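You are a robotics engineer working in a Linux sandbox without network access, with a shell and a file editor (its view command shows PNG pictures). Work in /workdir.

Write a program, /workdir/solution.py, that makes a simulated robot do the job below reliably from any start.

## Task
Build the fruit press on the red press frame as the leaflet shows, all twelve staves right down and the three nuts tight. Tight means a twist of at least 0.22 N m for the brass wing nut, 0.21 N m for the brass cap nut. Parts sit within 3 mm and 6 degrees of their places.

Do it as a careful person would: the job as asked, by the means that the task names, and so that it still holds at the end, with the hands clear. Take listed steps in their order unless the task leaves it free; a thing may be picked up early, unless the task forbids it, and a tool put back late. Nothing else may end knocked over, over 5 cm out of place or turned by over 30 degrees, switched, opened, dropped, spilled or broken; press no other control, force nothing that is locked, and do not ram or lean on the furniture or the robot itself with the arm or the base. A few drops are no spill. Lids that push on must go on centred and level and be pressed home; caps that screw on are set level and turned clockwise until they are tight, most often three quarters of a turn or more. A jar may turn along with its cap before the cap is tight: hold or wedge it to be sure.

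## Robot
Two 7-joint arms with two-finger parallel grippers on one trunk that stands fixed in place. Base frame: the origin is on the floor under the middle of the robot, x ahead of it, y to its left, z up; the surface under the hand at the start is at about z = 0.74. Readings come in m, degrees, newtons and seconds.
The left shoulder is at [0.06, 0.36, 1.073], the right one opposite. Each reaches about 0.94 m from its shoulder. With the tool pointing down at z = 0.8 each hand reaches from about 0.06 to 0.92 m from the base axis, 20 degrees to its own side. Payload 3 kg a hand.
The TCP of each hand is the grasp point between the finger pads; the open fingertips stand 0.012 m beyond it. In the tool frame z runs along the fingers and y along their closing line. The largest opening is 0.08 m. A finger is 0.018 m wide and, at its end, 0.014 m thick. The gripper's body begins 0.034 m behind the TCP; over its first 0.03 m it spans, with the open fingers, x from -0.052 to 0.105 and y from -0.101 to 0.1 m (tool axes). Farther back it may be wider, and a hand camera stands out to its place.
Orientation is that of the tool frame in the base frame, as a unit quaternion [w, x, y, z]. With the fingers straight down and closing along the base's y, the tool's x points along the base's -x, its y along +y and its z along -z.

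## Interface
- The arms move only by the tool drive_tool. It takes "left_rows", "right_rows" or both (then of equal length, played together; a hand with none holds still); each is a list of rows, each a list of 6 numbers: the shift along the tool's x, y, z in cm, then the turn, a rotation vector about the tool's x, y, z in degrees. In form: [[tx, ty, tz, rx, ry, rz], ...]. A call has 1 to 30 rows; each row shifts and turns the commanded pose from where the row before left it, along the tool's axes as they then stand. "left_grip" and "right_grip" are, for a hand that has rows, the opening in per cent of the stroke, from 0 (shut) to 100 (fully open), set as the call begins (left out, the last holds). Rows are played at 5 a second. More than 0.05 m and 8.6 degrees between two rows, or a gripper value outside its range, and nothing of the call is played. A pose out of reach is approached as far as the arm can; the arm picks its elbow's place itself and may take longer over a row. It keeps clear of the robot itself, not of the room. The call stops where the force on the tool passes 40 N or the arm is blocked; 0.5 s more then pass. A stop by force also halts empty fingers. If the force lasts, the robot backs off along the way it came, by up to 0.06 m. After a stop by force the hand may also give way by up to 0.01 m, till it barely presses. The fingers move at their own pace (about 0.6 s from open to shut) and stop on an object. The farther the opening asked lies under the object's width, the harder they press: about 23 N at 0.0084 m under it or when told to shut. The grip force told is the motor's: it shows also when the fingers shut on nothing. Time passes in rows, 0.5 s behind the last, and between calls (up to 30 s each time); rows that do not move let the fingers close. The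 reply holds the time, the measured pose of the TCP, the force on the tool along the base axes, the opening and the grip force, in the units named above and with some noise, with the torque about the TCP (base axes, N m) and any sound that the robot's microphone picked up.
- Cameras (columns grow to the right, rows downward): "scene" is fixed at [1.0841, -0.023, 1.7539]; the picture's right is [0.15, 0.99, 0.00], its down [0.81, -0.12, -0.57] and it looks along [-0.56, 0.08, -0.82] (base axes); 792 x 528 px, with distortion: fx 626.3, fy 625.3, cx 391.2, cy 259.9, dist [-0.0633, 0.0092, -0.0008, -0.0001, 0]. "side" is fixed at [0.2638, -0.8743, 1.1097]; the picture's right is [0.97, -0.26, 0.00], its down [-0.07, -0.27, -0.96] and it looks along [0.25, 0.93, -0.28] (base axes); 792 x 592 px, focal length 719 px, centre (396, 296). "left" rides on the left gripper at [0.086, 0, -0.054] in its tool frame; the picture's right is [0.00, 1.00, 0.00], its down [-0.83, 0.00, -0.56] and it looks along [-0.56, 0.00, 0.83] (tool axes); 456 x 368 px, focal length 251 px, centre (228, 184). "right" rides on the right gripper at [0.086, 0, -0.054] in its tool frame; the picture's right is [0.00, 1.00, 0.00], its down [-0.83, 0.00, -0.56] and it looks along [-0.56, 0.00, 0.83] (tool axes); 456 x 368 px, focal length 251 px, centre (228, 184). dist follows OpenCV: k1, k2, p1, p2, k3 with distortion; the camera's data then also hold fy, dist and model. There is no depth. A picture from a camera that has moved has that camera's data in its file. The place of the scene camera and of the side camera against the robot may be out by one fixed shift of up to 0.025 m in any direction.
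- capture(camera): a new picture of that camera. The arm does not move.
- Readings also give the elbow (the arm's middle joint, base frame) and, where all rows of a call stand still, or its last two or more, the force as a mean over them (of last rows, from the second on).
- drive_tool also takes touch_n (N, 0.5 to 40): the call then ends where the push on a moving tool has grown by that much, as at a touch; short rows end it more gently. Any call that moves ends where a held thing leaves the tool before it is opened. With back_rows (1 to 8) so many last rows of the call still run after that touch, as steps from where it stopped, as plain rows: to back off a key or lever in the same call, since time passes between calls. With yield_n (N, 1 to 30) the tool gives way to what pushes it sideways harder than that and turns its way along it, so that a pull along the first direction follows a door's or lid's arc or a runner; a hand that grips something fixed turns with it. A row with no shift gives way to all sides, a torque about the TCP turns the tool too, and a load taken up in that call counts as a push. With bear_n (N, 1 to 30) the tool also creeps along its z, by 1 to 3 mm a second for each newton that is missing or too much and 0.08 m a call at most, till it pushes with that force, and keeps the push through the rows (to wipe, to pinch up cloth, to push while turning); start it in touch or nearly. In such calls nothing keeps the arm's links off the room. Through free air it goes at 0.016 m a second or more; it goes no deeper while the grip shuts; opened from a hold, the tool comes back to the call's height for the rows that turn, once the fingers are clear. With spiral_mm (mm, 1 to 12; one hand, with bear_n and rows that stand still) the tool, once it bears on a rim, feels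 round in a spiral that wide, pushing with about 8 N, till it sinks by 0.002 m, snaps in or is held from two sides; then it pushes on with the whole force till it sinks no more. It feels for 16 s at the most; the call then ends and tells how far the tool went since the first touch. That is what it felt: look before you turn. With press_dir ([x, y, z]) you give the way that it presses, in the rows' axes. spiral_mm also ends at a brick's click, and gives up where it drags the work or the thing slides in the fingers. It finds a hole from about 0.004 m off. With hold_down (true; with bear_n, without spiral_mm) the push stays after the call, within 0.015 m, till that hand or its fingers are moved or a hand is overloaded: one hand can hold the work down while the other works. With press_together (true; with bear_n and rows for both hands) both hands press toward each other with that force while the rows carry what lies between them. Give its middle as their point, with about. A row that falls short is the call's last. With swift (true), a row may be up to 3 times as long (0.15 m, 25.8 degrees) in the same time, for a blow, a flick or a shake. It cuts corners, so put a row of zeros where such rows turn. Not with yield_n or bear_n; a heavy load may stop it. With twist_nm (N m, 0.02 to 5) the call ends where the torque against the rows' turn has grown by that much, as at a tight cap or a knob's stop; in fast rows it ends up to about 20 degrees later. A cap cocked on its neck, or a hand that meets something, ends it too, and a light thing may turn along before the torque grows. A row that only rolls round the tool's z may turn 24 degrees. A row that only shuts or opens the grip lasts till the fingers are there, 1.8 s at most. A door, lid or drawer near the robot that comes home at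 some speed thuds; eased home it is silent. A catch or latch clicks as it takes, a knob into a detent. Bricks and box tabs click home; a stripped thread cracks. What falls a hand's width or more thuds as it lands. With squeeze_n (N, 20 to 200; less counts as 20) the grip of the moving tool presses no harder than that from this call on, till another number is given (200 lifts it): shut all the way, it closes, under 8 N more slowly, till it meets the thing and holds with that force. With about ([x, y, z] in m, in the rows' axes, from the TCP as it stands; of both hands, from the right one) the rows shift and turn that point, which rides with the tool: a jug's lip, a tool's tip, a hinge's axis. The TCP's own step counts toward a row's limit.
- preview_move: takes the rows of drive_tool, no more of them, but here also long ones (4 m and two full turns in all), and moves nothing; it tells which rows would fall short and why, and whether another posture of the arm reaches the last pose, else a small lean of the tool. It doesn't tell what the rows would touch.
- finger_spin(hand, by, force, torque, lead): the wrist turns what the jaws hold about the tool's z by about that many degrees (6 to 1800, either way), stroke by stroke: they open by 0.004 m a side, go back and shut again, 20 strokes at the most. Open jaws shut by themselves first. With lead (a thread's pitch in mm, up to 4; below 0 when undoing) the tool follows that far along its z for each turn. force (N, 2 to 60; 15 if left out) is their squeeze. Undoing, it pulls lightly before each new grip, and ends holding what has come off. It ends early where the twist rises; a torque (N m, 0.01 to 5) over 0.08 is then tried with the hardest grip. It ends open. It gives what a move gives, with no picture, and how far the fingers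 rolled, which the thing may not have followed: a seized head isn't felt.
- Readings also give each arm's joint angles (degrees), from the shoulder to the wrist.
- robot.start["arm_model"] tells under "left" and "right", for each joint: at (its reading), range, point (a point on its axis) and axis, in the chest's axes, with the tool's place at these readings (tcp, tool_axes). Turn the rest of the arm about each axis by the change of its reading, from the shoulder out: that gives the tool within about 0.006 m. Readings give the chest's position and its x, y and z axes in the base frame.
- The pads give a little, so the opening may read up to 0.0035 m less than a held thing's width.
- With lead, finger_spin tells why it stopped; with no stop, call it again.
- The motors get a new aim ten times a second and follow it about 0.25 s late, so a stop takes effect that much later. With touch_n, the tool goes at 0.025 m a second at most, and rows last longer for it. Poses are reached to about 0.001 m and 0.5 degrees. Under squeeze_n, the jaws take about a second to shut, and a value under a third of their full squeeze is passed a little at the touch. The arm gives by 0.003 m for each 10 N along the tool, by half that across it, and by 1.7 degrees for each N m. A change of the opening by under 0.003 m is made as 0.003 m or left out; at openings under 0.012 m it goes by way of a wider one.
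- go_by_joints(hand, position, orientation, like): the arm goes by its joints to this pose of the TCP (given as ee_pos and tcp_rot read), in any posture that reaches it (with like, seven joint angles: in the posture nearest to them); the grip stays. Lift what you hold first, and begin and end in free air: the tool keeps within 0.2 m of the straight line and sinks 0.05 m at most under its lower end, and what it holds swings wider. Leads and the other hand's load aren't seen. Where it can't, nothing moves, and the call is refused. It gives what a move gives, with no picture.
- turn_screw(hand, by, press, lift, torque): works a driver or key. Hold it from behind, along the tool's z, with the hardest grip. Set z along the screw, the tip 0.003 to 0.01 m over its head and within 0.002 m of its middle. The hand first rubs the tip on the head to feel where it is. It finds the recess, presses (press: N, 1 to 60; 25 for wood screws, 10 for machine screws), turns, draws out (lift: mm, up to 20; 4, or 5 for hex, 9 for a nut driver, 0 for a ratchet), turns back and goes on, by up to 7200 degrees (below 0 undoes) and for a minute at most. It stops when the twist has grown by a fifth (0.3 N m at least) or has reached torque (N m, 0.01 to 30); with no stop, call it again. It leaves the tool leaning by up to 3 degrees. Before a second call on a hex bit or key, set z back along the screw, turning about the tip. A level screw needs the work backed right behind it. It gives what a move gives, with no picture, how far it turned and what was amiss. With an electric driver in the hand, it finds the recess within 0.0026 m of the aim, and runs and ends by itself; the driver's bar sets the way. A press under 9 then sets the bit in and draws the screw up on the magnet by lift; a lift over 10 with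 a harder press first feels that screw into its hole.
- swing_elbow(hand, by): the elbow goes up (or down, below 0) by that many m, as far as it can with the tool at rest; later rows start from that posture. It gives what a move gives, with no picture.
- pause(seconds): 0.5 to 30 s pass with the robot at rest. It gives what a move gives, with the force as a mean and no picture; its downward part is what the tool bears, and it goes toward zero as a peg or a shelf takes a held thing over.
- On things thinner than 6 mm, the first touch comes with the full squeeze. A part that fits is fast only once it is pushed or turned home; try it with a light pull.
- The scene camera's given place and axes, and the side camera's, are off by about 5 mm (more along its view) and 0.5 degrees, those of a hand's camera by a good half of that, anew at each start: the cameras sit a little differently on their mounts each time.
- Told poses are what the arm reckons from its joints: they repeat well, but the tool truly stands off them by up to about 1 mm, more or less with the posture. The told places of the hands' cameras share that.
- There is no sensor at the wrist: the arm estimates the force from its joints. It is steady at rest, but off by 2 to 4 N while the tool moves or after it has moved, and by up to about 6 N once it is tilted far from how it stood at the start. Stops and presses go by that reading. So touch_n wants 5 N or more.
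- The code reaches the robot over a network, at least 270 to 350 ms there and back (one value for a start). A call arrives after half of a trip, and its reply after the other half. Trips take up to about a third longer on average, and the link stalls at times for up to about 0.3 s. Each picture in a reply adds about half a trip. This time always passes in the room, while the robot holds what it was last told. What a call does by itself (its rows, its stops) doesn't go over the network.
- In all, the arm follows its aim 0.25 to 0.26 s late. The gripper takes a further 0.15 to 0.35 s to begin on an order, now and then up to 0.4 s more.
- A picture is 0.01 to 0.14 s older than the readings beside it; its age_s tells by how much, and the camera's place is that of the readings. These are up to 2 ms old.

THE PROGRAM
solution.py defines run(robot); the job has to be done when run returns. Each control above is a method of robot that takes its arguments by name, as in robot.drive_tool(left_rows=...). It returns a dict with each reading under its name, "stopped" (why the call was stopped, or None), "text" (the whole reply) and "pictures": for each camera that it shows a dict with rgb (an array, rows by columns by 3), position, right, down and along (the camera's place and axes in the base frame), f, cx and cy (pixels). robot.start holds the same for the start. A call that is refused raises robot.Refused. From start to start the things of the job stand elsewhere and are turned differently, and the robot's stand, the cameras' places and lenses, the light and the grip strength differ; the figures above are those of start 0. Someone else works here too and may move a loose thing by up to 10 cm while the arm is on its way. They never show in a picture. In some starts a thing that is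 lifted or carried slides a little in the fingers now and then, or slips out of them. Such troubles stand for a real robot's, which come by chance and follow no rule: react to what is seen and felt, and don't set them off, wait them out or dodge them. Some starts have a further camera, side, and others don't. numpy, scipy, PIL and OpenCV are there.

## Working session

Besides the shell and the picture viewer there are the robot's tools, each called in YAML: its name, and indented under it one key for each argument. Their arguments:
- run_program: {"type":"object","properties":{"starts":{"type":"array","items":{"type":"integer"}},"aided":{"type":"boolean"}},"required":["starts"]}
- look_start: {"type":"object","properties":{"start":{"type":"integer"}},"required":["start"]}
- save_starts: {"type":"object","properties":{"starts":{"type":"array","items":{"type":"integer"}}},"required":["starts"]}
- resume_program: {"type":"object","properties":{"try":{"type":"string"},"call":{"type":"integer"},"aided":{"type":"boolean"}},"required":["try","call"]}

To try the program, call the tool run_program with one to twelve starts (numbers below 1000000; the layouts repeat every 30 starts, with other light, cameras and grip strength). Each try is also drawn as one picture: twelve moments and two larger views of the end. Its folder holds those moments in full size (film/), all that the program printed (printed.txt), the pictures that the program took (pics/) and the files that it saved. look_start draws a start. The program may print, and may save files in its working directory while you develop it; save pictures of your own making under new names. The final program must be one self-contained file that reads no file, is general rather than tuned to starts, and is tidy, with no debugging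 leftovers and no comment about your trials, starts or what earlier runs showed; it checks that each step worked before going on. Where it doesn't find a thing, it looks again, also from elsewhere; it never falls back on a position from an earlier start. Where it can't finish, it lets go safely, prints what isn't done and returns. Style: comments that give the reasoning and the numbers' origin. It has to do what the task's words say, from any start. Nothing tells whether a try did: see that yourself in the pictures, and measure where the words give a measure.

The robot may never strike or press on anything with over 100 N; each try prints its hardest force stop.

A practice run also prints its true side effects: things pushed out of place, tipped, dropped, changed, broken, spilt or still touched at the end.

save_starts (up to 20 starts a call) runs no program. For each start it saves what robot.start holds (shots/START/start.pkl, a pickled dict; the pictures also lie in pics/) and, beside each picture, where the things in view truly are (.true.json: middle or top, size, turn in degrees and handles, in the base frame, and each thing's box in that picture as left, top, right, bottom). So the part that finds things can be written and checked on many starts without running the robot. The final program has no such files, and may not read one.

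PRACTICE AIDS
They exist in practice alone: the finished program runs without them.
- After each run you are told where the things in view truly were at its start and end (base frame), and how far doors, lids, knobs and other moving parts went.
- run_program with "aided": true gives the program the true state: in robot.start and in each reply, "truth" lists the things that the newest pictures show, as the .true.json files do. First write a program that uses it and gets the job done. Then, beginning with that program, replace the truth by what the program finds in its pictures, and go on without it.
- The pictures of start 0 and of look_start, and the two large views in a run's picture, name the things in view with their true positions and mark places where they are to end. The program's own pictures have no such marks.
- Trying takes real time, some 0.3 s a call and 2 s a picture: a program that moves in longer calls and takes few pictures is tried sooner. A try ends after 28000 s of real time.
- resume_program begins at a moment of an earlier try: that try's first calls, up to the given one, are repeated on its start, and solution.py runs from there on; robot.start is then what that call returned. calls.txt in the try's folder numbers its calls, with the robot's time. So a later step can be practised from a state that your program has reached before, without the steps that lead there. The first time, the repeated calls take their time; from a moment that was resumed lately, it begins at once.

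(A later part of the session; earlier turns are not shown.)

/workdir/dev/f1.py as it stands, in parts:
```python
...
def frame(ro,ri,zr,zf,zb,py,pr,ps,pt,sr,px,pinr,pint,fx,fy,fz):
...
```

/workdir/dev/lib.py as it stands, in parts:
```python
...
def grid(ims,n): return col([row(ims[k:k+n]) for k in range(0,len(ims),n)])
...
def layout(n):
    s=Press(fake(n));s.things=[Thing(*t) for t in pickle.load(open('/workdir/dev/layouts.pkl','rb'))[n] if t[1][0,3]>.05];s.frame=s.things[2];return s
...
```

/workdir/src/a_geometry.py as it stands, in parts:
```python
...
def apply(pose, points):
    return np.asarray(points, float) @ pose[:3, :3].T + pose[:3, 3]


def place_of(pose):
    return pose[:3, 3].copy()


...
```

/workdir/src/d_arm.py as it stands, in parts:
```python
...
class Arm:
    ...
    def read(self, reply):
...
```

```bash
cd /workdir; cat src/e_bench.py src/f_hands.py src/g_press.py
```

```text
# --------------------------------------------------------------------------
# The bench: what stands where, and how a hand gets about among it.
# --------------------------------------------------------------------------

TABLE = 0.74
# Parts that are really there rate 0.5 to 0.8 by their edges, clutter under 0.4.
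RATING_FOUND = 0.48


class Trouble(Exception):
    """A step did not work out."""


class Bench:
    def __init__(self, robot):
        self.robot = robot
        self.arms = [Arm(robot, "left"), Arm(robot, "right")]
        self.things = [Thing("pedestal", shift(0.06, arm.sign * 0.36, 1.073), "fixed") for arm in self.arms]
        self.frame = None
        self.table = TABLE
        self.active = None

    def others(self, *left_out):
        return [thing for thing in self.things if thing not in left_out]

    def all_of(self, kind, state=None):
        return [thing for thing in self.things if thing.kind == kind and state in (None, thing.state)]

    # ---- getting about

    def route(self, arm, goal, gap):
        """Poses up, across and down to goal, or None. The way across is the lowest
        one that stays 15 mm off everything, which covers the arm's lag. A long
        way also clears the tallest loose part, wherever that may stand by now."""
        target = arm.natural(goal)
        if target is None:
            return None
        things, step = self.others(arm.load), 0.03 if arm.load else 0.042
        lowest = min(arm.pose[2, 3], goal[2, 3])
        if norm((place_of(goal) - place_of(arm.pose))[:2]) > 0.12:
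            hanging = arm.pose[2, 3] - arm.balls(arm.pose, arm.joints, gap)[0][:, 2].min()
            lowest = max(lowest, self.table + SPINDLE_TOP * MM + 0.015 + hanging)
        for height in lowest + np.arange(0.0, 0.4, 0.02):
            up, over = (lifted(pose, max(0.0, height - pose[2, 3])) for pose in (arm.pose, goal))
            start = joints = arm.solve(up, arm.joints, 12)
            for pose in between(up, over, 0.1, 20.0):
                joints = None if joints is None else arm.solve(pose, joints, 8)
            if joints is None:
                continue
            # Of the ways round, take the one that the wrist's last joint has room for.
            turns, joints = round(arm.roll_sign * (target[6] - joints[6]) / 360), start
            for pose in between(up, over, 0.02, 8.0, turns):
                joints = arm.solve(pose, joints)
                if joints is None or clearance(*arm.balls(pose, joints, gap), things, 0.015) < 0.015:
                    break
            else:
                # A row at rest at each corner keeps the lagging arm from cutting it.
                rise = between(arm.pose, up, step) + [up] if height > arm.pose[2, 3] + MM else []
                sink = [over] + between(over, goal, 0.025) if height > goal[2, 3] + MM else []
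                return rise + between(up, over, step, 8.0, turns) + sink
        return None

    def travel(self, arm, goal, opening=None):
        """Takes a hand through free air to goal; the other one makes room first."""
        if self.active is not arm:
            self.active = arm
            self.park(self.arms[arm is self.arms[0]])
        self.fly(arm, goal, opening)

    def fly(self, arm, goal, opening=None):
        poses = self.route(arm, goal, max(arm.gap, opening or 0.0))
        if poses is None:
            raise Trouble(f"the {arm.side} hand has no free way")
        if not arm.follow(poses, opening):
            raise Trouble(f"the {arm.side} hand was stopped on its way: {arm.stopped}")
        miss = inv(goal) @ arm.pose
        if norm(place_of(miss)) > 0.008 or norm(rotvec_of(miss)) > 3.0:
            raise Trouble(f"the {arm.side} hand fell short of its goal")

    def park(self, arm):
        rest = hand_pose((0.42, arm.sign * 0.58, self.table + 0.41))
        if norm(place_of(rest) - place_of(arm.pose)) > 0.02:
            self.fly(arm, rest)

    # ---- looking

    def look_at(self, arm, target, distance, yaw, pitch):
        """A picture with target in its middle, or None if the hand can't get there."""
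        pose = hand_pose((0, 0, 0), yaw, pitch)
        pose = shift(*(target - apply(pose @ arm.mount, Z * distance))) @ pose
        if self.route(arm, pose, STROKE) is None:
            return None
        self.travel(arm, pose, None if arm.load else STROKE)
        return arm.look()

    def survey(self):
        """Finds the frame, calibrates both hand cameras on it and finds all parts."""
        views = []
        for arm in self.arms:
            views += self.first_look(arm)
            middle = place_of(self.frame.pose) + 0.02 * Z
            # Its own side of the table, then the frame from round about: seen
            # from several sides, it shows how the camera is turned on the hand.
            for offset, distance, yaw, pitch in (((0, 0.4), 0.45, 0, -25), ((-0.05, 0), 0.42, 0, -25),
                                                 ((0, 0), 0.42, -45, 0), ((0, 0), 0.42, -100, -5)):
                target = middle + (offset[0], arm.sign * offset[1], 0)
                views.append(self.look_at(arm, target, distance, arm.sign * yaw, pitch))
        views = [view for view in views if view]
        self.calibrate(views)
        middle = place_of(self.frame.pose)
        self.things += [thing for thing in find("leaflet", views, self.things, middle + 0.3 * X, 0.25, 1)
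                        if thing.rating > RATING_FOUND]
        # Large parts first: once known, they can't be taken for small ones.
        for kind in ("head", "cage", "handle", "cap nut", "wing nut", "wing nut", "collar", "collar"):
            found = find(kind, views, self.things, middle, 0.75, 1 if kind in ("head", "cage") else 3)
            if not found or found[0].rating < RATING_FOUND:
                raise Trouble(f"the {kind} was not found")
            self.things.append(found[0])
        self.known_top = np.array([place_of(thing.pose)[:2] for thing in self.things[2:]], np.float32)

    def first_look(self, arm):
        for y in (0.1, -0.1, 0.3):
            view = self.look_at(arm, np.array([0.5, arm.sign * y, TABLE]), 0.52, 0, -25)
            if view is None or calibrate_on_pads(view) < 0.55:
                continue
            if self.frame is None:
                found = find("frame", [view], self.things, np.array([0.55, 0, TABLE]), 0.45, 1)
                if not found or found[0].edges < 0.55:
                    continue
                self.frame = found[0]
                self.frame.state = "fixed"
                self.things.append(self.frame)
                self.add_racks()
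            return [view]
        raise Trouble("the press frame was not found")

    def add_racks(self):
        for side in (1, -1):
            rack = Thing("rack", self.frame.pose @ at_mm(RACK_X, side * RACK_Y), "fixed")
            self.things.append(rack)
            self.things += [Thing("stave", rack.pose @ at_mm((k - 2.5) * RACK_PITCH, 0, RACK_FLOOR))
                            for k in range(6)]

    def calibrate(self, views):
        """One fit of both mounts and of the frame with its racks. Each picture may
        also be off by itself, as the told poses are."""
        rig = [thing for thing in self.things if thing.kind in ("frame", "rack", "stave")]
        for reaches in ((5, 3), (3, 2, 1.5)):
            mounts, frame = [arm.mount for arm in self.arms], self.frame.pose

            def mount(x, view):
                k = self.arms.index(view.arm)
                return mounts[k] @ nudge(x[6 * k:6 * k + 6])

            def move(x):
                return frame @ nudge([*x[12:15], 0, 0, x[15]]) @ inv(frame)

            def seen(x, k, thing):
                camera = at_mm(*x[16 + 3 * k:19 + 3 * k]) @ views[k].tool @ mount(x, views[k])
                return inv(camera) @ move(x) @ thing.pose

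            sights = [(view, thing.shape, functools.partial(seen, k=k, thing=thing), view.blockers(self.others(thing)))
                      for k, view in enumerate(views) for thing in rig if thing.kind != "stave"]
            sights += [(view, pad_shape(view.gap), lambda x, view=view: inv(mount(x, view)), [])
                       for view in {view.arm: view for view in views[::-1]}.values()]
            fit = Fit(sights, [2, 2, 2, 0.5, 0.5, 0.5] * 2 + [5, 5, 3, 1] + [0.4] * 3 * len(views), reaches)
            for view in {view.arm: view for view in views}.values():
                view.arm.mount = mount(fit.x, view)
            for thing in rig:
                thing.pose = move(fit.x) @ thing.pose
        self.table = self.frame.pose[2, 3]
        if fit.match < 0.55:
            raise Trouble("the cameras could not be calibrated on the frame")


# --------------------------------------------------------------------------
# Taking a part up and setting it down.
# --------------------------------------------------------------------------

@dataclasses.dataclass
class Grip:
    """A way to hold a part: the tool's pose in the part's frame, the part's
    width there, the opening to come with and a price (0 for the best way)."""
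    pose: np.ndarray
    width: float
    opening: float
    price: float = 0.0


def grips_from_above(x, z, yaws, width, opening, about=0.0):
    """Grips at (x, 0, z) mm of a part, turned by about round its z. At yaw 0 the
    fingers close along y."""
    return [Grip(turn(Z * about) @ hand_pose((x * MM, 0, z * MM), yaw), width * MM, opening * MM) for yaw in yaws]


def grip_on_wing_tips(lean, camera):
    """For a wing nut on its side, whose y is up. The hand leans toward the nut's
    top, with its camera on that side (1) or on the other one (-1)."""
    cos, sin = np.cos(np.radians(lean)), np.sin(np.radians(lean))
    along, ahead = -(cos * Y + sin * Z), camera * (cos * Z - sin * Y)
    back = (FINGERTIP * cos + 9 * abs(sin) + 1.5 - HUB_RADIUS) / cos
    pose = from_axes(ahead, np.cross(along, ahead), along, (WING_TIP_Z * Z - back * along) * MM)
    return Grip(pose, 2 * WING_TIP_X * MM, 0.054)


ALL_ROUND = range(0, 360, 15)
GRIPS = {
    # Across the double wall of the top hoop, at one of the slots.
    "cage": [grip for k in range(12)
             for grip in grips_from_above(SLOT_RADIUS, CAGE_TOP - 8, (90, -90), 15, 36, 15 + 30 * k)],
    "stave": grips_from_above(0, STAVE_LENGTH - 9, (90, -90), 10, 26),
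    # By the spindle's square, closing along the bar: the camera then sees both holes.
    "head": grips_from_above(0, SQUARE_FOOT + FINGERTIP + 1, (90, -90), 10, 34),
    # The fingertips stay 1 mm over whatever the collar rests on.
    "collar": grips_from_above(0, FINGERTIP + 1, ALL_ROUND, 24, 40),
    "wing nut": grips_from_above(0, FINGERTIP + 1.5, (0, 180), 17, 32),
    # Across the hub's corners, between the arms.
    "handle": grips_from_above(0, FINGERTIP + 1, (45, 135, 225, 315), 39.6, 56),
    "cap nut": grips_from_above(0, CAP_TOP - 3, range(0, 360, 36), 26.5, 44),
}
HOVER = 0.05    # from here the hand's camera has the part in its middle


@dataclasses.dataclass
class Plan:
    arm: Arm
    grip: Grip
    goal: np.ndarray
    price: float


class Hands(Bench):
    def price(self, arm, pose, gap, things, lifts):
        """What a pose of the hand, come to from above, costs: 0 if it is easy, 1
        or so near a joint's end or an obstacle, infinite if it can't be done."""
        joints = arm.natural(pose)
        if joints is None or arm.natural(lifted(pose, lifts[-1])) is None:
            return np.inf
        points, radii = arm.balls(pose, joints, gap, False)
        room = min(clearance(points + lift * Z, radii, things, 0.012) for lift in lifts)
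        if room < 0.5 * MM or (points[:, 2] - radii).min() < self.table + 0.5 * MM:
            return np.inf
        across = ramp(arm.sign * (self.frame.pose[1, 3] - pose[1, 3]), 0.05, 0.35)
        return float(ramp(arm.slack(joints), 25, 6) + 0.6 * across + 2 * ramp(room, 0.008, 0.0) ** 2
                     + (0.2 * abs(joints[6] - arm.limits[6].mean()) + 0.4 * abs(joints[4])) / 180)

    def plan(self, thing, grips, goals, arms=None, rise=0.06):
        """The cheapest choice of arm, grip and goal, or None."""
        things, known, best = self.others(thing), {}, None

        def price(arm, pose, gap, lifts):
            key = arm.side, tuple(np.round(pose, 3).ravel()), gap
            if key not in known:
                known[key] = self.price(arm, pose, gap, things, lifts)
            return known[key]

        picks = [(grip.price + 0.15 * (arm is not self.active)
                  + price(arm, thing.pose @ grip.pose, grip.opening, (0.0, 0.02, HOVER)), arm, grip)
                 for arm in arms or self.arms for grip in grips]
        for first, arm, grip in sorted(picks, key=lambda pick: pick[0]):
            for goal in goals:
                if first < (best.price if best else np.inf):
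                    total = first + price(arm, goal @ grip.pose, grip.width + 0.01, (0.0, 0.02, rise))
                    if total < (best.price if best else np.inf):
                        best = Plan(arm, grip, goal, total)
        return best

    def look_again(self, arm, thing):
        """Updates a loose thing's pose from close by; False if it isn't there."""
        view = arm.look()
        round_ = thing.kind == "collar"
        middle = shift(*apply(thing.pose, np.mean(thing.shape.bounds(), axis=0)))
        poses = [middle @ turn(Z * yaw) @ inv(middle) @ thing.pose for yaw in ((0,) if round_ else (-8, -4, 0, 4, 8))]
        seen = match_edges(thing.kind, [view], self.others(thing), poses, 0.010, 2)
        say('look_again', thing.kind, 'moved', mmdeg(inv(thing.pose) @ seen.pose), f'e{seen.edges:.2f} c{seen.colour:.2f}')  #DEV
        if seen.rating < RATING_FOUND:
            return False
        thing.pose = seen.pose
        return True

    def pick(self, thing, choose):
        """Grips a thing as choose() plans it, and returns that plan."""
        for _ in range(5):
            plan = choose()
            if plan is None:
                raise Trouble(f"no hand can take the {thing.kind} to its place")
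            arm, grip, before = plan.arm, plan.grip, thing.pose
            say('pick', thing.kind, arm.side, f'price {plan.price:.2f} yaw {yaw_of(thing.pose @ grip.pose @ FINGERS_DOWN):.0f} -> {yaw_of(plan.goal @ grip.pose @ FINGERS_DOWN):.0f}')  #DEV
            self.travel(arm, lifted(thing.pose @ grip.pose, HOVER), grip.opening)
            if not self.look_again(arm, thing):
                raise Trouble(f"the {thing.kind} is gone")
            moved = inv(before @ grip.pose) @ thing.pose @ grip.pose
            if norm(place_of(moved)) > 0.005 or norm(rotvec_of(moved)) > 6:
                continue
            if self.grasp(arm, thing, grip):
                return plan
        raise Trouble(f"the {thing.kind} could not be gripped")

    def grasp(self, arm, thing, grip):
        goal = thing.pose @ grip.pose
        arm.follow(between(arm.pose, lifted(goal, 0.03), 0.01, 4.0), rest=1)
        arm.follow(between(arm.pose, goal, 0.005), touch_n=10)
        if norm(place_of(goal) - place_of(arm.pose)) < 0.002:
            arm.set_grip(0.0)
            say('grasp', mmdeg(inv(goal) @ arm.pose), 'gap', arm.gap, arm.force)  #DEV
            if -0.004 < arm.gap - grip.width < 0.002:
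                arm.load, arm.hold = thing, inv(arm.pose) @ thing.pose
                return True
            arm.set_grip(grip.opening)
        arm.slide(HOVER * Z, 0.015)
        return False

    def check_hold(self, arm, view):
        """Measures how the load sits in the fingers: it can slide along the pads
        and turn between them, but hardly in other ways."""
        thing, hold = arm.load, arm.hold
        fit = Fit([(view, thing.shape, lambda x: inv(arm.mount) @ nudge(x) @ hold, view.blockers([]))],
                  (2.0, 0.7, 0.7, 1.5, 3.0, 2.0), (6, 4, 3, 2, 1.5))
        say('hold', thing.kind, fit.x, 'sd', fit.doubt, f'match {fit.match:.2f} n {fit.count} gap {arm.gap}')  #DEV
        arm.hold = nudge(fit.x) @ hold
        thing.pose = arm.pose @ arm.hold

    def bring(self, arm, goal, entry):
        """Carries the load to just over where it first meets something, which is
        entry above its goal."""
        self.travel(arm, lifted(goal @ inv(arm.hold), entry + 0.02))
        self.check_hold(arm, arm.look())
        arm.follow(between(arm.pose, lifted(goal @ inv(arm.hold), entry + 0.004), 0.006, 2.0))

    def release(self, arm, opening, state):
        arm.load.state = state
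        arm.load = None
        arm.set_grip(opening)
        arm.slide(0.04 * Z, 0.015)


# --------------------------------------------------------------------------
# The leaflet's steps.
# --------------------------------------------------------------------------

class Press(Hands):
    def lower(self, arm, goal, force=10):
        depth = arm.load.pose[2, 3] - goal[2, 3]
        arm.slide(-(depth + 0.004) * Z, 0.005, touch_n=force)
        say('lowered', mmdeg(inv(goal) @ arm.load.pose), arm.force, arm.stopped)  #DEV
        return arm.load.pose[2, 3] - goal[2, 3]

    def set_cage(self):
        cage, = self.all_of("cage")
        goals = [self.frame.pose @ at_mm(z=TRAY_FLOOR) @ turn(Z * yaw) for yaw in (90, -90)]
        plan = self.pick(cage, lambda: self.plan(cage, GRIPS["cage"], goals))
        arm = plan.arm
        arm.slide(0.03 * Z, 0.01)
        say('lifted', arm.force, arm.torque)  #DEV
        self.bring(arm, plan.goal, (PIN_TOP - TRAY_FLOOR) * MM)
        self.lower(arm, plan.goal)
        self.release(arm, 0.03, "built in")
        self.look_again(arm, cage)
        say('cage', mmdeg(inv(plan.goal) @ cage.pose))  #DEV

    def set_staves(self):
        cage, = self.all_of("cage")
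        slots = [cage.pose @ turn(Z * (15 + 30 * k)) @ at_mm(x=SLOT_RADIUS) for k in range(12)]
        for stave in self.all_of("stave", "loose"):
            slot = min(slots, key=lambda slot: norm(place_of(slot) - place_of(stave.pose)))
            slots = [other for other in slots if other is not slot]
            plan = self.pick(stave, lambda: self.plan(stave, GRIPS["stave"], [slot, slot @ turn(Z * 180)], rise=0.11))
            arm = plan.arm
            arm.slide(0.03 * Z, 0.01, rest=0)
            self.bring(arm, plan.goal, CAGE_TOP * MM)
            self.lower(arm, plan.goal)
            self.release(arm, 0.02, "built in")
            save(self)  #DEV

    def set_head(self):
        head, = self.all_of("head")
        goals = [self.frame.pose @ at_mm(z=POST_SHOULDER - BAR_FOOT) @ turn(Z * yaw) for yaw in (90, -90)]
        plan = self.pick(head, lambda: self.plan(head, GRIPS["head"], goals, rise=0.1))
        arm = plan.arm
        arm.slide(0.03 * Z, 0.01)
        say('lifted', arm.force, arm.torque)  #DEV
        self.bring(arm, plan.goal, (POST_TOP - POST_SHOULDER) * MM)
        self.lower(arm, plan.goal)
        self.release(arm, 0.03, "built in")
        self.look_again(arm, head)
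        say('head', mmdeg(inv(plan.goal) @ head.pose))  #DEV

    def set_collars(self):
        for collar, side in zip(sorted(self.all_of("collar"), key=lambda thing: thing.pose[1, 3]), (-1, 1)):
            seat = self.frame.pose @ at_mm(0, side * POST_Y, POST_SHOULDER + BAR_TOP - BAR_FOOT)
            collar.pose = flat(*place_of(collar.pose))
            plan = self.pick(collar, lambda: self.plan(collar, GRIPS["collar"], [seat @ turn(Z * yaw) for yaw in ALL_ROUND]))
            arm = plan.arm
            self.bring(arm, plan.goal, 0.0195)
            self.lower(arm, plan.goal)
            self.release(arm, 0.04, "built in")
            save(self)  #DEV

    def stand_wing_nut(self, nut):
        side = np.sign(nut.pose[1, 3] - self.frame.pose[1, 3])
        spot = apply(self.frame.pose, (-0.03, side * 0.36, 0))
        goals = [flat(*spot, yaw) @ at_mm(z=HUB_RADIUS * np.sin(np.radians(22))) @ turn(X * 22) for yaw in range(0, 360, 30)]
        plan = self.pick(nut, lambda: self.plan(nut, [grip_on_wing_tips(20, 1), grip_on_wing_tips(48, -1)], goals))
        arm = plan.arm
        arm.slide(0.03 * Z, 0.01)
        self.check_hold(arm, arm.look())
        self.bring(arm, plan.goal, 0.0)
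        say('joints', arm.joints, arm.natural(arm.pose), arm.force)
        arm.follow(between(arm.pose, lifted(plan.goal @ inv(arm.hold), 0.0005), 0.002))
        say('down', mmdeg(inv(plan.goal) @ nut.pose), arm.force)
        arm.load = None
        arm.set_grip(0.06)
        arm.look()
        arm.slide(0.05 * Z, 0.015)
        nut.pose = plan.goal @ turn(X * -22)
        nut.pose = flat(*place_of(nut.pose)[:2], self.table, yaw_of(nut.pose))
        self.look_again(arm, nut)
```

```bash
cd /workdir; cat dev/harness.py dev/lib.py dev/build.sh dev/last.sh dev/show.py dev/zoom.py dev/m1.py dev/t9.py dev/t11.py dev/layouts.py; ls runs
```

```text
# ---------------- dev harness ----------------
import pickle, os, time as _time
np.set_printoptions(precision=2, suppress=True, linewidth=200)
class Proxy:
    def __init__(s, robot, start, n=0): s.r=robot; s.start=start; s.Refused=robot.Refused; s.n=n; s.t=0; s.shop=None; s.log=open('log.txt','w')
    def __getattr__(s, name):
        f=getattr(s.r,name)
        def g(**k):
            s.n+=1; r=f(**k); s.t=r.get('time',s.t)
            kk={a:(len(b) if a.endswith('rows') else b) for a,b in k.items()}
            side='left' if 'left_rows' in k or 'left' in(k.get('hand'),k.get('camera')) else 'right'
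            print(s.n,s.t,name,kk,r.get(side+'_ee_pos'),'gap',r.get(side+'_finger_gap'),'F',r.get(side+'_force'),'T',r.get(side+'_ft_torque'),r.get('stopped'),'|',[l for l in r['text'].split('\n') if not l.startswith(('left','right','chest','time','stopped','taken'))],file=s.log,flush=True)
            if name=='capture' and s.shop:
                a=s.shop.arms[side=='right']
                pickle.dump(dict(side=side,tool=a.pose,gap=a.gap,mount=a.mount,hold=a.hold,load=s.shop.things.index(a.load) if a.load else None,things=[(t.kind,t.pose,t.state) for t in s.shop.things],pic=r['pictures'][side]),open(f'view{s.n:04d}.pkl','wb'))
            return r
        return g
SAY=open('say.txt','w')
def say(*a): print(f'[{PX.n} {PX.t:.0f}s]',*[x[:40] if isinstance(x,str) and x.startswith('stopped') else x for x in a],flush=True,file=SAY)
def mmdeg(T): return np.r_[place_of(T)/MM,rotvec_of(T)]
def save(shop):
    idx=lambda t: None if t is None else shop.things.index(t)
    pickle.dump(dict(start={k:v for k,v in PX.start.items() if k!='pictures'},things=[{k:v for k,v in t.__dict__.items() if k!='shape'} for t in shop.things],frame=idx(shop.frame),table=shop.table,active=shop.active and shop.active.side,
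        arms=[(a.mount,a.hold,idx(a.load),{k:v for k,v in a.reply.items() if k!='pictures'}) for a in shop.arms]),open(f'state{PX.n:04d}.pkl','wb'))
def begin(robot, cls, resume=None):
    global PX
    if not resume:
        PX=Proxy(robot,robot.start); shop=PX.shop=cls(PX); return shop
    d=pickle.load(open(f'/workdir/runs/{resume[0]}/state{resume[1]:04d}.pkl','rb'))
    PX=Proxy(robot,d['start'],resume[1]); shop=PX.shop=cls(PX); shop.things=[]
    for t in d['things']:
        o=Thing(t['kind'],t['pose']); o.__dict__.update(t); shop.things.append(o)
    shop.frame=shop.things[d['frame']]; shop.table=d['table']; shop.active=shop.arms[d['active']=='right']
    for a,(m,h,l,r) in zip(shop.arms,d['arms']):
        a.mount,a.hold,a.load=m,h,None if l is None else shop.things[l]; a.read(r)
    return shop
def steps(s,*fs):
    import traceback
    try:
        for f in fs: f();save(s);say('done',f.__name__)
    except Exception:
        say(traceback.format_exc());save(s);print('FAILED',traceback.format_exc().splitlines()[-1])
import pickle,sys,glob,time,os,json
for _f in sorted(glob.glob('/workdir/src/[a-z]_*.py')): exec(compile(open(_f).read(),_f,'exec'))
np.set_printoptions(precision=3,suppress=True,linewidth=200)
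class R: pass
def fake(s):
    r=R();r.start=pickle.load(open(f'/workdir/shots/{s%30}/start.pkl','rb'));return r
def survey(d):
    c,out,truth=pickle.load(open(d+'/views.pkl','rb'));r=fake(int(d.split('start')[-1]));arms={h:Arm(r,h) for h in('left','right')};vs=[]
    for h,pose,gap,pic in out:
        a=arms[h];a.pose=pose;a.gap=gap;vs.append(View(pic,a))
    return c,arms,vs,truth
def row(ims):
    h=max(i.shape[0] for i in ims);return np.hstack([cv2.copyMakeBorder(i,0,h-i.shape[0],0,4,0) for i in ims])
def col(ims):
    w=max(i.shape[1] for i in ims);return np.vstack([cv2.copyMakeBorder(i,0,4,0,w-i.shape[1],0) for i in ims])
def grid(ims,n): return col([row(ims[k:k+n]) for k in range(0,len(ims),n)])
def draw(v,things,at=None,size=None,scale=2,fingers=False,text='',block=None,gamma=1,dot=8):
    size=size or v.image.shape[1::-1]
    o=np.zeros(2) if at is None else np.round(v.pixels(apply(inv(v.camera),at))-np.array(size)/2)
    im=cv2.warpAffine(v.image[...,::-1].copy(),np.array([[scale,0,-o[0]*scale],[0,scale,-o[1]*scale]],float),(int(size[0]*scale),int(size[1]*scale)),flags=cv2.INTER_CUBIC)
    im=(255*(np.clip(im,0,255)/255.)**gamma).astype('u1');B=v.blockers(things if block is None else block)
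    for sh,T in v.blockers(things)[0 if fingers else 1:]:
        P,_=v.edges(sh,T,B if sh is not v.fingers else [])
        for q in (v.pixels(apply(T,P))-o)*scale: cv2.circle(im,tuple(int(a) for a in np.round(q*8)),dot,(0,255,0),-1,cv2.LINE_AA,3)
    cv2.putText(im,text,(2,14),0,.45,(0,255,255),1);return im
def loadview(run,n):
    d=pickle.load(open(f'/workdir/runs/{run}/view{n:04d}.pkl','rb'));a=Arm(fake(int(run.split('start')[-1])),d['side']);a.pose,a.gap,a.mount,a.hold=d['tool'],d['gap'],d['mount'],d['hold']
    things=[Thing(*t) for t in d['things']];a.load=None if d['load'] is None else things[d['load']]
    return View(d['pic'],a),things
def views(run): return [int(f[-8:-4]) for f in sorted(glob.glob(f'/workdir/runs/{run}/view0*.pkl'))]
def mmdeg(T): return np.r_[place_of(T)/MM,rotvec_of(T)]
def say(*a): print(*a)
def loadstate(run,n=None):
    f=sorted(glob.glob(f'/workdir/runs/{run}*/state*.pkl'))[-1] if n is None else glob.glob(f'/workdir/runs/{run}*/state{n:04d}.pkl')[0]
    d=pickle.load(open(f,'rb'));r=R();r.start=d['start'];shop=Press(r);shop.things=[]
    for t in d['things']:
        o=Thing(t['kind'],t['pose']); o.__dict__.update(t); shop.things.append(o)
    shop.frame=shop.things[d['frame']]; shop.table=d['table']; shop.active=shop.arms[d['active']=='right']
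    for a,(m,h,l,r) in zip(shop.arms,d['arms']):
        a.mount,a.hold,a.load=m,h,None if l is None else shop.things[l]; a.read(r)
    return shop
def blame(s,arm,pose,gap,thing,lifts=(0,.02,.05)):
    q=arm.natural(pose)
    if q is None: return 'reach'
    P,r=arm.balls(pose,q,gap,False);c=[(round(min(clearance(P+l*Z,r,[t]) for l in lifts)*1000,1),t.kind) for t in s.others(thing)]
    return sorted(c)[:2],round(arm.slack(q)),round(((P[:,2]-r).min()-s.table)*1000,1)
def layout(n):
    s=Press(fake(n));s.things=[Thing(*t) for t in pickle.load(open('/workdir/dev/layouts.pkl','rb'))[n] if t[1][0,3]>.05];s.frame=s.things[2];return s
def advance(s,stage):
    cage,head=s.all_of('cage')[0],s.all_of('head')[0]
    if stage>=1: cage.pose=s.frame.pose@at_mm(z=45)@turn(Z*90)
    if stage>=2:
        for k,t in enumerate(s.all_of('stave')): t.pose=cage.pose@turn(Z*(15+30*k))@at_mm(x=66)
    if stage>=3: head.pose=s.frame.pose@at_mm(z=142)@turn(Z*90)
cd /workdir; cat src/[a-z]_*.py "$@" > solution.py
cd /workdir; date; cat $(ls -d runs/* | tail -1)/say.txt | cut -c1-${1:-170}
"""show.py run cols scale overlay n..."""
exec(open('/workdir/dev/lib.py').read())
run=os.path.basename(glob.glob('/workdir/runs/'+sys.argv[1]+'*')[0]);ims=[]
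for n in (list(map(int,sys.argv[5:])) or views(run)):
    v,T=loadview(run,n);ims.append(draw(v,T if sys.argv[4]=='1' else [],scale=float(sys.argv[3]),text=str(n),dot=5))
cv2.imwrite('/workdir/v/s.png',grid(ims,int(sys.argv[2])))
"""zoom.py run cols scale w h zoff n..."""
exec(open('/workdir/dev/lib.py').read())
run=os.path.basename(glob.glob('/workdir/runs/'+sys.argv[1]+'*')[0]);ims=[]
for n in (list(map(int,sys.argv[7:])) or views(run)):
    v,T=loadview(run,n);ims.append(draw(v,[],at=apply(v.tool,(0,0,float(sys.argv[6])*MM)),size=(int(sys.argv[4]),int(sys.argv[5])),scale=float(sys.argv[3]),text=str(n)))
cv2.imwrite('/workdir/v/s.png',grid(ims,int(sys.argv[2])))
def run(robot):
    s=begin(robot,Press,('012_start10',240))
    head,=s.all_of('head')
    def rep(w,arm,goal,t): say(w,mmdeg(inv(goal)@t.pose),'q7',arm.joints[6],'F',arm.force,'T',arm.torque[2],'gap',arm.gap,arm.stopped and arm.stopped[10:160])
    def handle():
        t,=s.all_of('handle')
        goals=[head.pose@at_mm(z=SQUARE_FOOT)@turn(Z*y) for y in (0,90,180,270)]
        plan=s.pick(t,lambda:s.plan(t,GRIPS['handle'],goals));arm=plan.arm
        s.bring(arm,plan.goal,0.0225);arm.look()
        if s.lower(arm,plan.goal)>0.002:
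            arm.look();arm.drive([STILL]*3,bear_n=8,spiral_mm=3);rep('spiral',arm,plan.goal,t)
        s.release(arm,0.056,'built in');s.look_again(arm,t);rep('handle',arm,plan.goal,t)
    def cap():
        t,=s.all_of('cap nut')
        goals=[head.pose@at_mm(z=SQUARE_FOOT+HANDLE_TOP)@turn(Z*y) for y in range(0,360,30)]
        plan=s.pick(t,lambda:s.plan(t,GRIPS['cap nut'],goals));arm=plan.arm
        s.bring(arm,plan.goal,0.0105);arm.look()
        s.lower(arm,plan.goal);arm.look()
        seat=plan.goal@at_mm(z=1.5);h=7.7;turned=0
        def rp(w): say(w,mmdeg(inv(seat)@arm.pose)[:3],'q7',arm.joints[6],'F',arm.force,'T',arm.torque[2],'gap',arm.gap,arm.reply[arm.side+'_grasp_force'],arm.stopped and arm.stopped[10:60])
        def regrip():
            arm.drive([STILL]*4+[[0,0,0,0,0,-24]]*12+[STILL]*2,0.04)
            goal=hand_pose(apply(seat,(0,0,(max(h,0)+21)*MM)),yaw_of(arm.pose@FINGERS_DOWN))
            arm.follow(between(arm.pose,goal,0.01))
            arm.set_grip(0)
        for stroke in range(18):
            q=arm.joints[6];by=108-q;n=int(by/20)+1
            if stroke==0: arm.drive([[0,0,0,0,0,by/25]]*25+[STILL]*2,0,bear_n=5)
            else: arm.drive([[0,0,0,0,0,by/n]]*n+[STILL]*2)
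            turned+=arm.joints[6]-q;h=7.7-turned*1.25/360;rp(f'turn {h:.2f}')
            regrip()
            if h<0.9: break
        save(s);high=0
        for k in range(60):
            if arm.joints[6]>105: regrip()
            q=arm.joints[6];by=4 if high else 25
            arm.drive([[0,0,0,0,0,by/3]]*3+[STILL]*2);turned+=arm.joints[6]-q;h=7.7-turned*1.25/360;rp(f'step {h:.2f}')
            if arm.torque[2]>0.33 or high: high+=1
            if high and high%6==0: arm.look()
            if high>30: break
        arm.set_grip(0.04);rp('open');arm.load=None;arm.slide(0.04*Z);arm.look()
    steps(s,handle,cap)
exec(open('/workdir/dev/lib.py').read())
def poses(t):
    lying=tilt_of(t.pose)>45
    c=apply(t.pose,Z*.012) if lying else place_of(t.pose)
    yaws=range(0,360,10) if t.kind=='collar' else yaw_of(t.pose)+np.arange(0,360,45 if lying else 90)
    for lean in(0,12,-12,22,-22,35,48):
        h=12.3*np.cos(np.radians(lean))+9*abs(np.sin(np.radians(lean)))+1
        for k,y in enumerate(yaws):
            p=hand_pose((c[0],c[1],.74+h*MM),y,-lean);yield lean,k,shift(*(-p[:3,2]*[1,1,0]*.008))@p
for n in range(int(sys.argv[1]),30,2):
    res={}
    for stage in(0,2,3):
        s=layout(n);advance(s,stage)
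        for i,t in enumerate(s.things):
            if t.kind in('collar','wing nut'):
                best={};O=s.others(t)
                for lean,k,p in poses(t):
                    if best.get(abs(lean),-9)>=8 or (lean and best.get(0,0)>=8): continue
                    for a in s.arms:
                        P=apply(p,np.vstack([a.skin,finger_skin(.04 if t.kind=='collar' else .05)]))
                        if P[:,2].min()<.7405: continue
                        c=min(clearance(P+l*Z,P[:,0]*0,O,.008) for l in(0,.02,.05))*1000
                        if c>max(0,best.get(abs(lean),-9)):
                            q=a.natural(p)
                            if q is None: continue
                            P,r=a.balls(p,q,.04);c=min(c,clearance(P[-8:],r[-8:],O,.008)*1000);best[abs(lean)]=max(best.get(abs(lean),-9),c)
                b=max(best.items(),key=lambda e:min(e[1],6)-e[0]*.05) if best else (0,-1)
                res.setdefault((i,t.kind[:3],*np.round((place_of(t.pose)-place_of(s.frame.pose))[:2]*1000).astype(int).tolist()),[]).append(f'{b[1]:.0f}@{b[0]}' if b[1]>0 else '-')
    print(n,*[f'{k[1]}{k[2:]}:{"/".join(v)}' for k,v in res.items() if v[0]!='8@0'],flush=True)
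exec(open('/workdir/dev/lib.py').read())
def stud(r=3.6):
    sh=Shape(1.0);sh.circle(3.0,0);sh.rod(r,-16,-1.5,edges='side');return sh
SHAPES['stud']=stud()
ims=[]
for run,n,kinds in (('012_start10',196,['frame']),('012_start10',208,['head']),('012_start10',220,['head']),('017_start10',247,['collar']),('013_start10',248,['collar']),('019_start10',248,['head']),('019_start10',263,['handle']),('011_start2',195,['frame'])):
    v,T=loadview(run,n);L=v.arm.load;F=T[2]
    studs=[Thing('stud',F.pose@at_mm(0,y,POST_TOP)) for y in (125,-125)]+[Thing('stud',[t for t in T if t.kind=='head'][0].pose@at_mm(z=SPINDLE_TOP))]
    for t in T:
        if t.kind=='collar' and t.state!='loose': t.pose=F.pose@at_mm(0,125*np.sign(t.pose[1,3]),199.5)
    near=min(studs,key=lambda t:norm(place_of(t.pose)-place_of(L.pose)))
    G=[t for t in T if t.kind in kinds and t.state!='loose']
    for name,g in (('stud',studs[:2] if L.kind=='head' else [near]),('guide',G)):
        f=Fit([(v,t.shape,lambda x,t=t:inv(v.camera)@at_mm(*x)@t.pose,v.blockers([o for o in T if o is not t and (t.kind!='stud' or o.kind not in('frame','head'))])) for t in g],(1.5,1.5,.5),(5,3,2,1.5))
        print(run,n,L.kind,name,f.x,f.doubt,round(f.match,2),f.count)
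    ims.append(draw(v,studs+G+[L],at=place_of(near.pose),size=(110,110),scale=3.4,text=str(n),dot=5,block=[L]))
cv2.imwrite('v/s.png',grid(ims,4))
exec(open('/workdir/dev/lib.py').read())
import geo
out={}
for n in range(30):
    r=fake(n);s=Press(r);T={}
    for f in glob.glob(f'/workdir/shots/{n}/pics/*.true.json'):
        j=json.load(open(f));j=j if isinstance(j,list) else [v for v in j.values() if isinstance(v,list)][0]
        for t in j: T[t['name'],tuple(t['centre'])]=t
    st=np.array([t['centre'] for t in T.values() if 'stave' in t['name']]);c=np.array([st[:,0].max()-.09 if len(st)<12 else st[:,0].mean()+.025,(st[:,1].max()+st[:,1].min())/2,.74]);c[:2]=np.round(c[:2]/.05)*.05
    s.frame=Thing('frame',flat(*c),'fixed');s.things.append(s.frame);s.add_racks();V=[]
    for a in s.arms: v=View(r.start['pictures'][a.side],a);calibrate_on_pads(v);V.append(v)
    for cam in('scene','side'):
        p=r.start['pictures'].get(cam)
        if p is None: continue
        p=dict(p)
        if 'dist' in p: K=np.array([[p['f'],0,p['cx']],[0,p.get('fy',p['f']),p['cy']],[0,0,1]]);K2=K.copy();K2[1,1]=p['f'];p['rgb']=cv2.undistort(p['rgb'],K,np.array(p['dist']),None,K2)
        a=R();a.pose=from_axes(p['right'],p['down'],p['along'],p['position']);a.gap=.08;a.mount=np.eye(4);v=View(p,a);v.fingers=Shape(1)
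        o=lattice(.035,.035,0,step=.0015);sc=v.scan(s.frame.shape,inv(v.camera)@s.frame.pose,o,[])[0];a.mount=m=shift(*-o[sc.argmax()])
        f=Fit([(v,t.shape,lambda x,t=t:inv(v.tool@m@nudge(x))@t.pose,[]) for t in s.things[2:]],[15,15,15,.7,.7,.7],(5,4,3,2,1.5));a.mount=m@nudge(f.x)
        if f.match>.4 and cam=='scene': V.append(v)
    for t in T.values():
        k={'black hoop cage':'cage','press head':'head','steel collar':'collar'}.get(t['name'])
        if k: s.things.append(Thing(k,flat(*t['centre'][:2],.74,[v for kk,v in t.items() if 'turn' in kk or 'yaw' in kk][0])))
    msg=[]
    for k in['leaflet']+['head']*(not s.all_of('head'))+['cage']*(not s.all_of('cage'))+['handle','cap nut','wing nut','wing nut']+['collar']*(2-len(s.all_of('collar'))):
        best=None
        for v in V:
            F=find(k,[v],s.things,c+(.3*X if k=='leaflet' else 0),.25 if k=='leaflet' else .7,2)
            if F and (best is None or F[0].rating>best.rating): best=F[0]
        if best and best.rating>.5: s.things.append(best)
        else: msg.append(k)
    out[n]=[(t.kind,t.pose,t.state) for t in s.things]
    print(n,c[:2],'missing',msg,*[f"{t.kind[:3]}({(t.pose[0,3]-c[0])*1e3:.0f},{(t.pose[1,3]-c[1])*1e3:.0f}{'U' if t.kind=='wing nut' and tilt_of(t.pose)<9 else ''})" for t in s.things if t.kind in('leaflet','wing nut','collar')],flush=True)
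pickle.dump(out,open('/workdir/dev/layouts.pkl','wb'))
003_start0
004_start2
005_start2
006_start2
007_start2
008_start0
008_start10
008_start16
008_start2
008_start25
008_start5
009_start10
009_start2
010_start2
011_start2
012_start10
013_start10
014_start10
015_start10
016_start10
017_start10
018_start10
019_start10
020_start0
020_start100
020_start101
020_start102
020_start103
020_start2
```

View /workdir/start0/pics/000_scene.png

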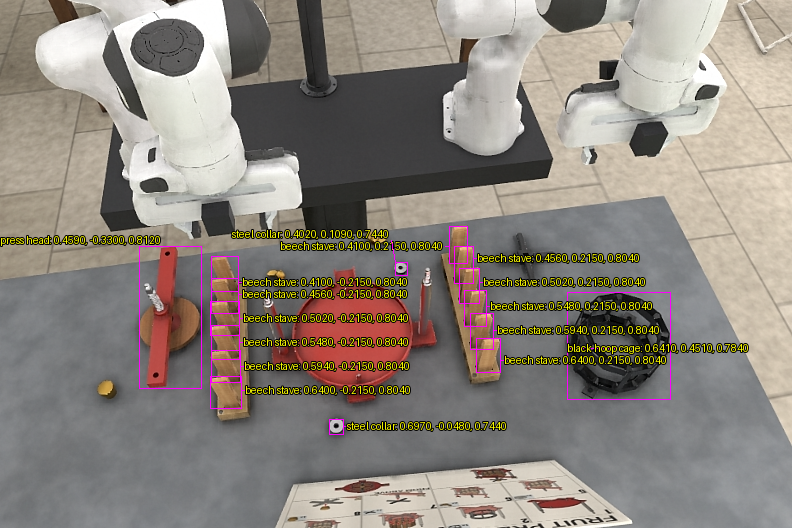

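```bash
cd /workdir; cat > dev/t12.py <<'E'
exec(open('/workdir/dev/lib.py').read())
ims=[]
for n in range(30):
    s=layout(n);im=np.full((230,400,3),230,np.uint8);c=place_of(s.frame.pose)
    for t in s.things:
        col_={'collar':(255,0,0),'wing nut':(0,160,255),'cap nut':(0,100,200),'frame':(80,80,255),'head':(0,0,200),'leaflet':(190,190,190),'pedestal':(160,160,160),'rack':(120,170,200),'stave':(60,100,140)}.get(t.kind,(0,0,0))
        for _,_,C in t.shape.solids:
            P=apply(t.pose,C);q=np.column_stack([200-(P[:,1]-c[1])*300,130-(P[:,0]-c[0])*300]).astype(np.int32);cv2.fillConvexPoly(im,cv2.convexHull(q),col_)
    cv2.putText(im,f'{n} ({c[0]:.2f},{c[1]:.2f})',(2,14),0,.45,(0,0,0),1);ims.append(im)
cv2.imwrite('v/s.png',grid(ims,5))
E
python dev/t12.py
```

```text
(no output)
```

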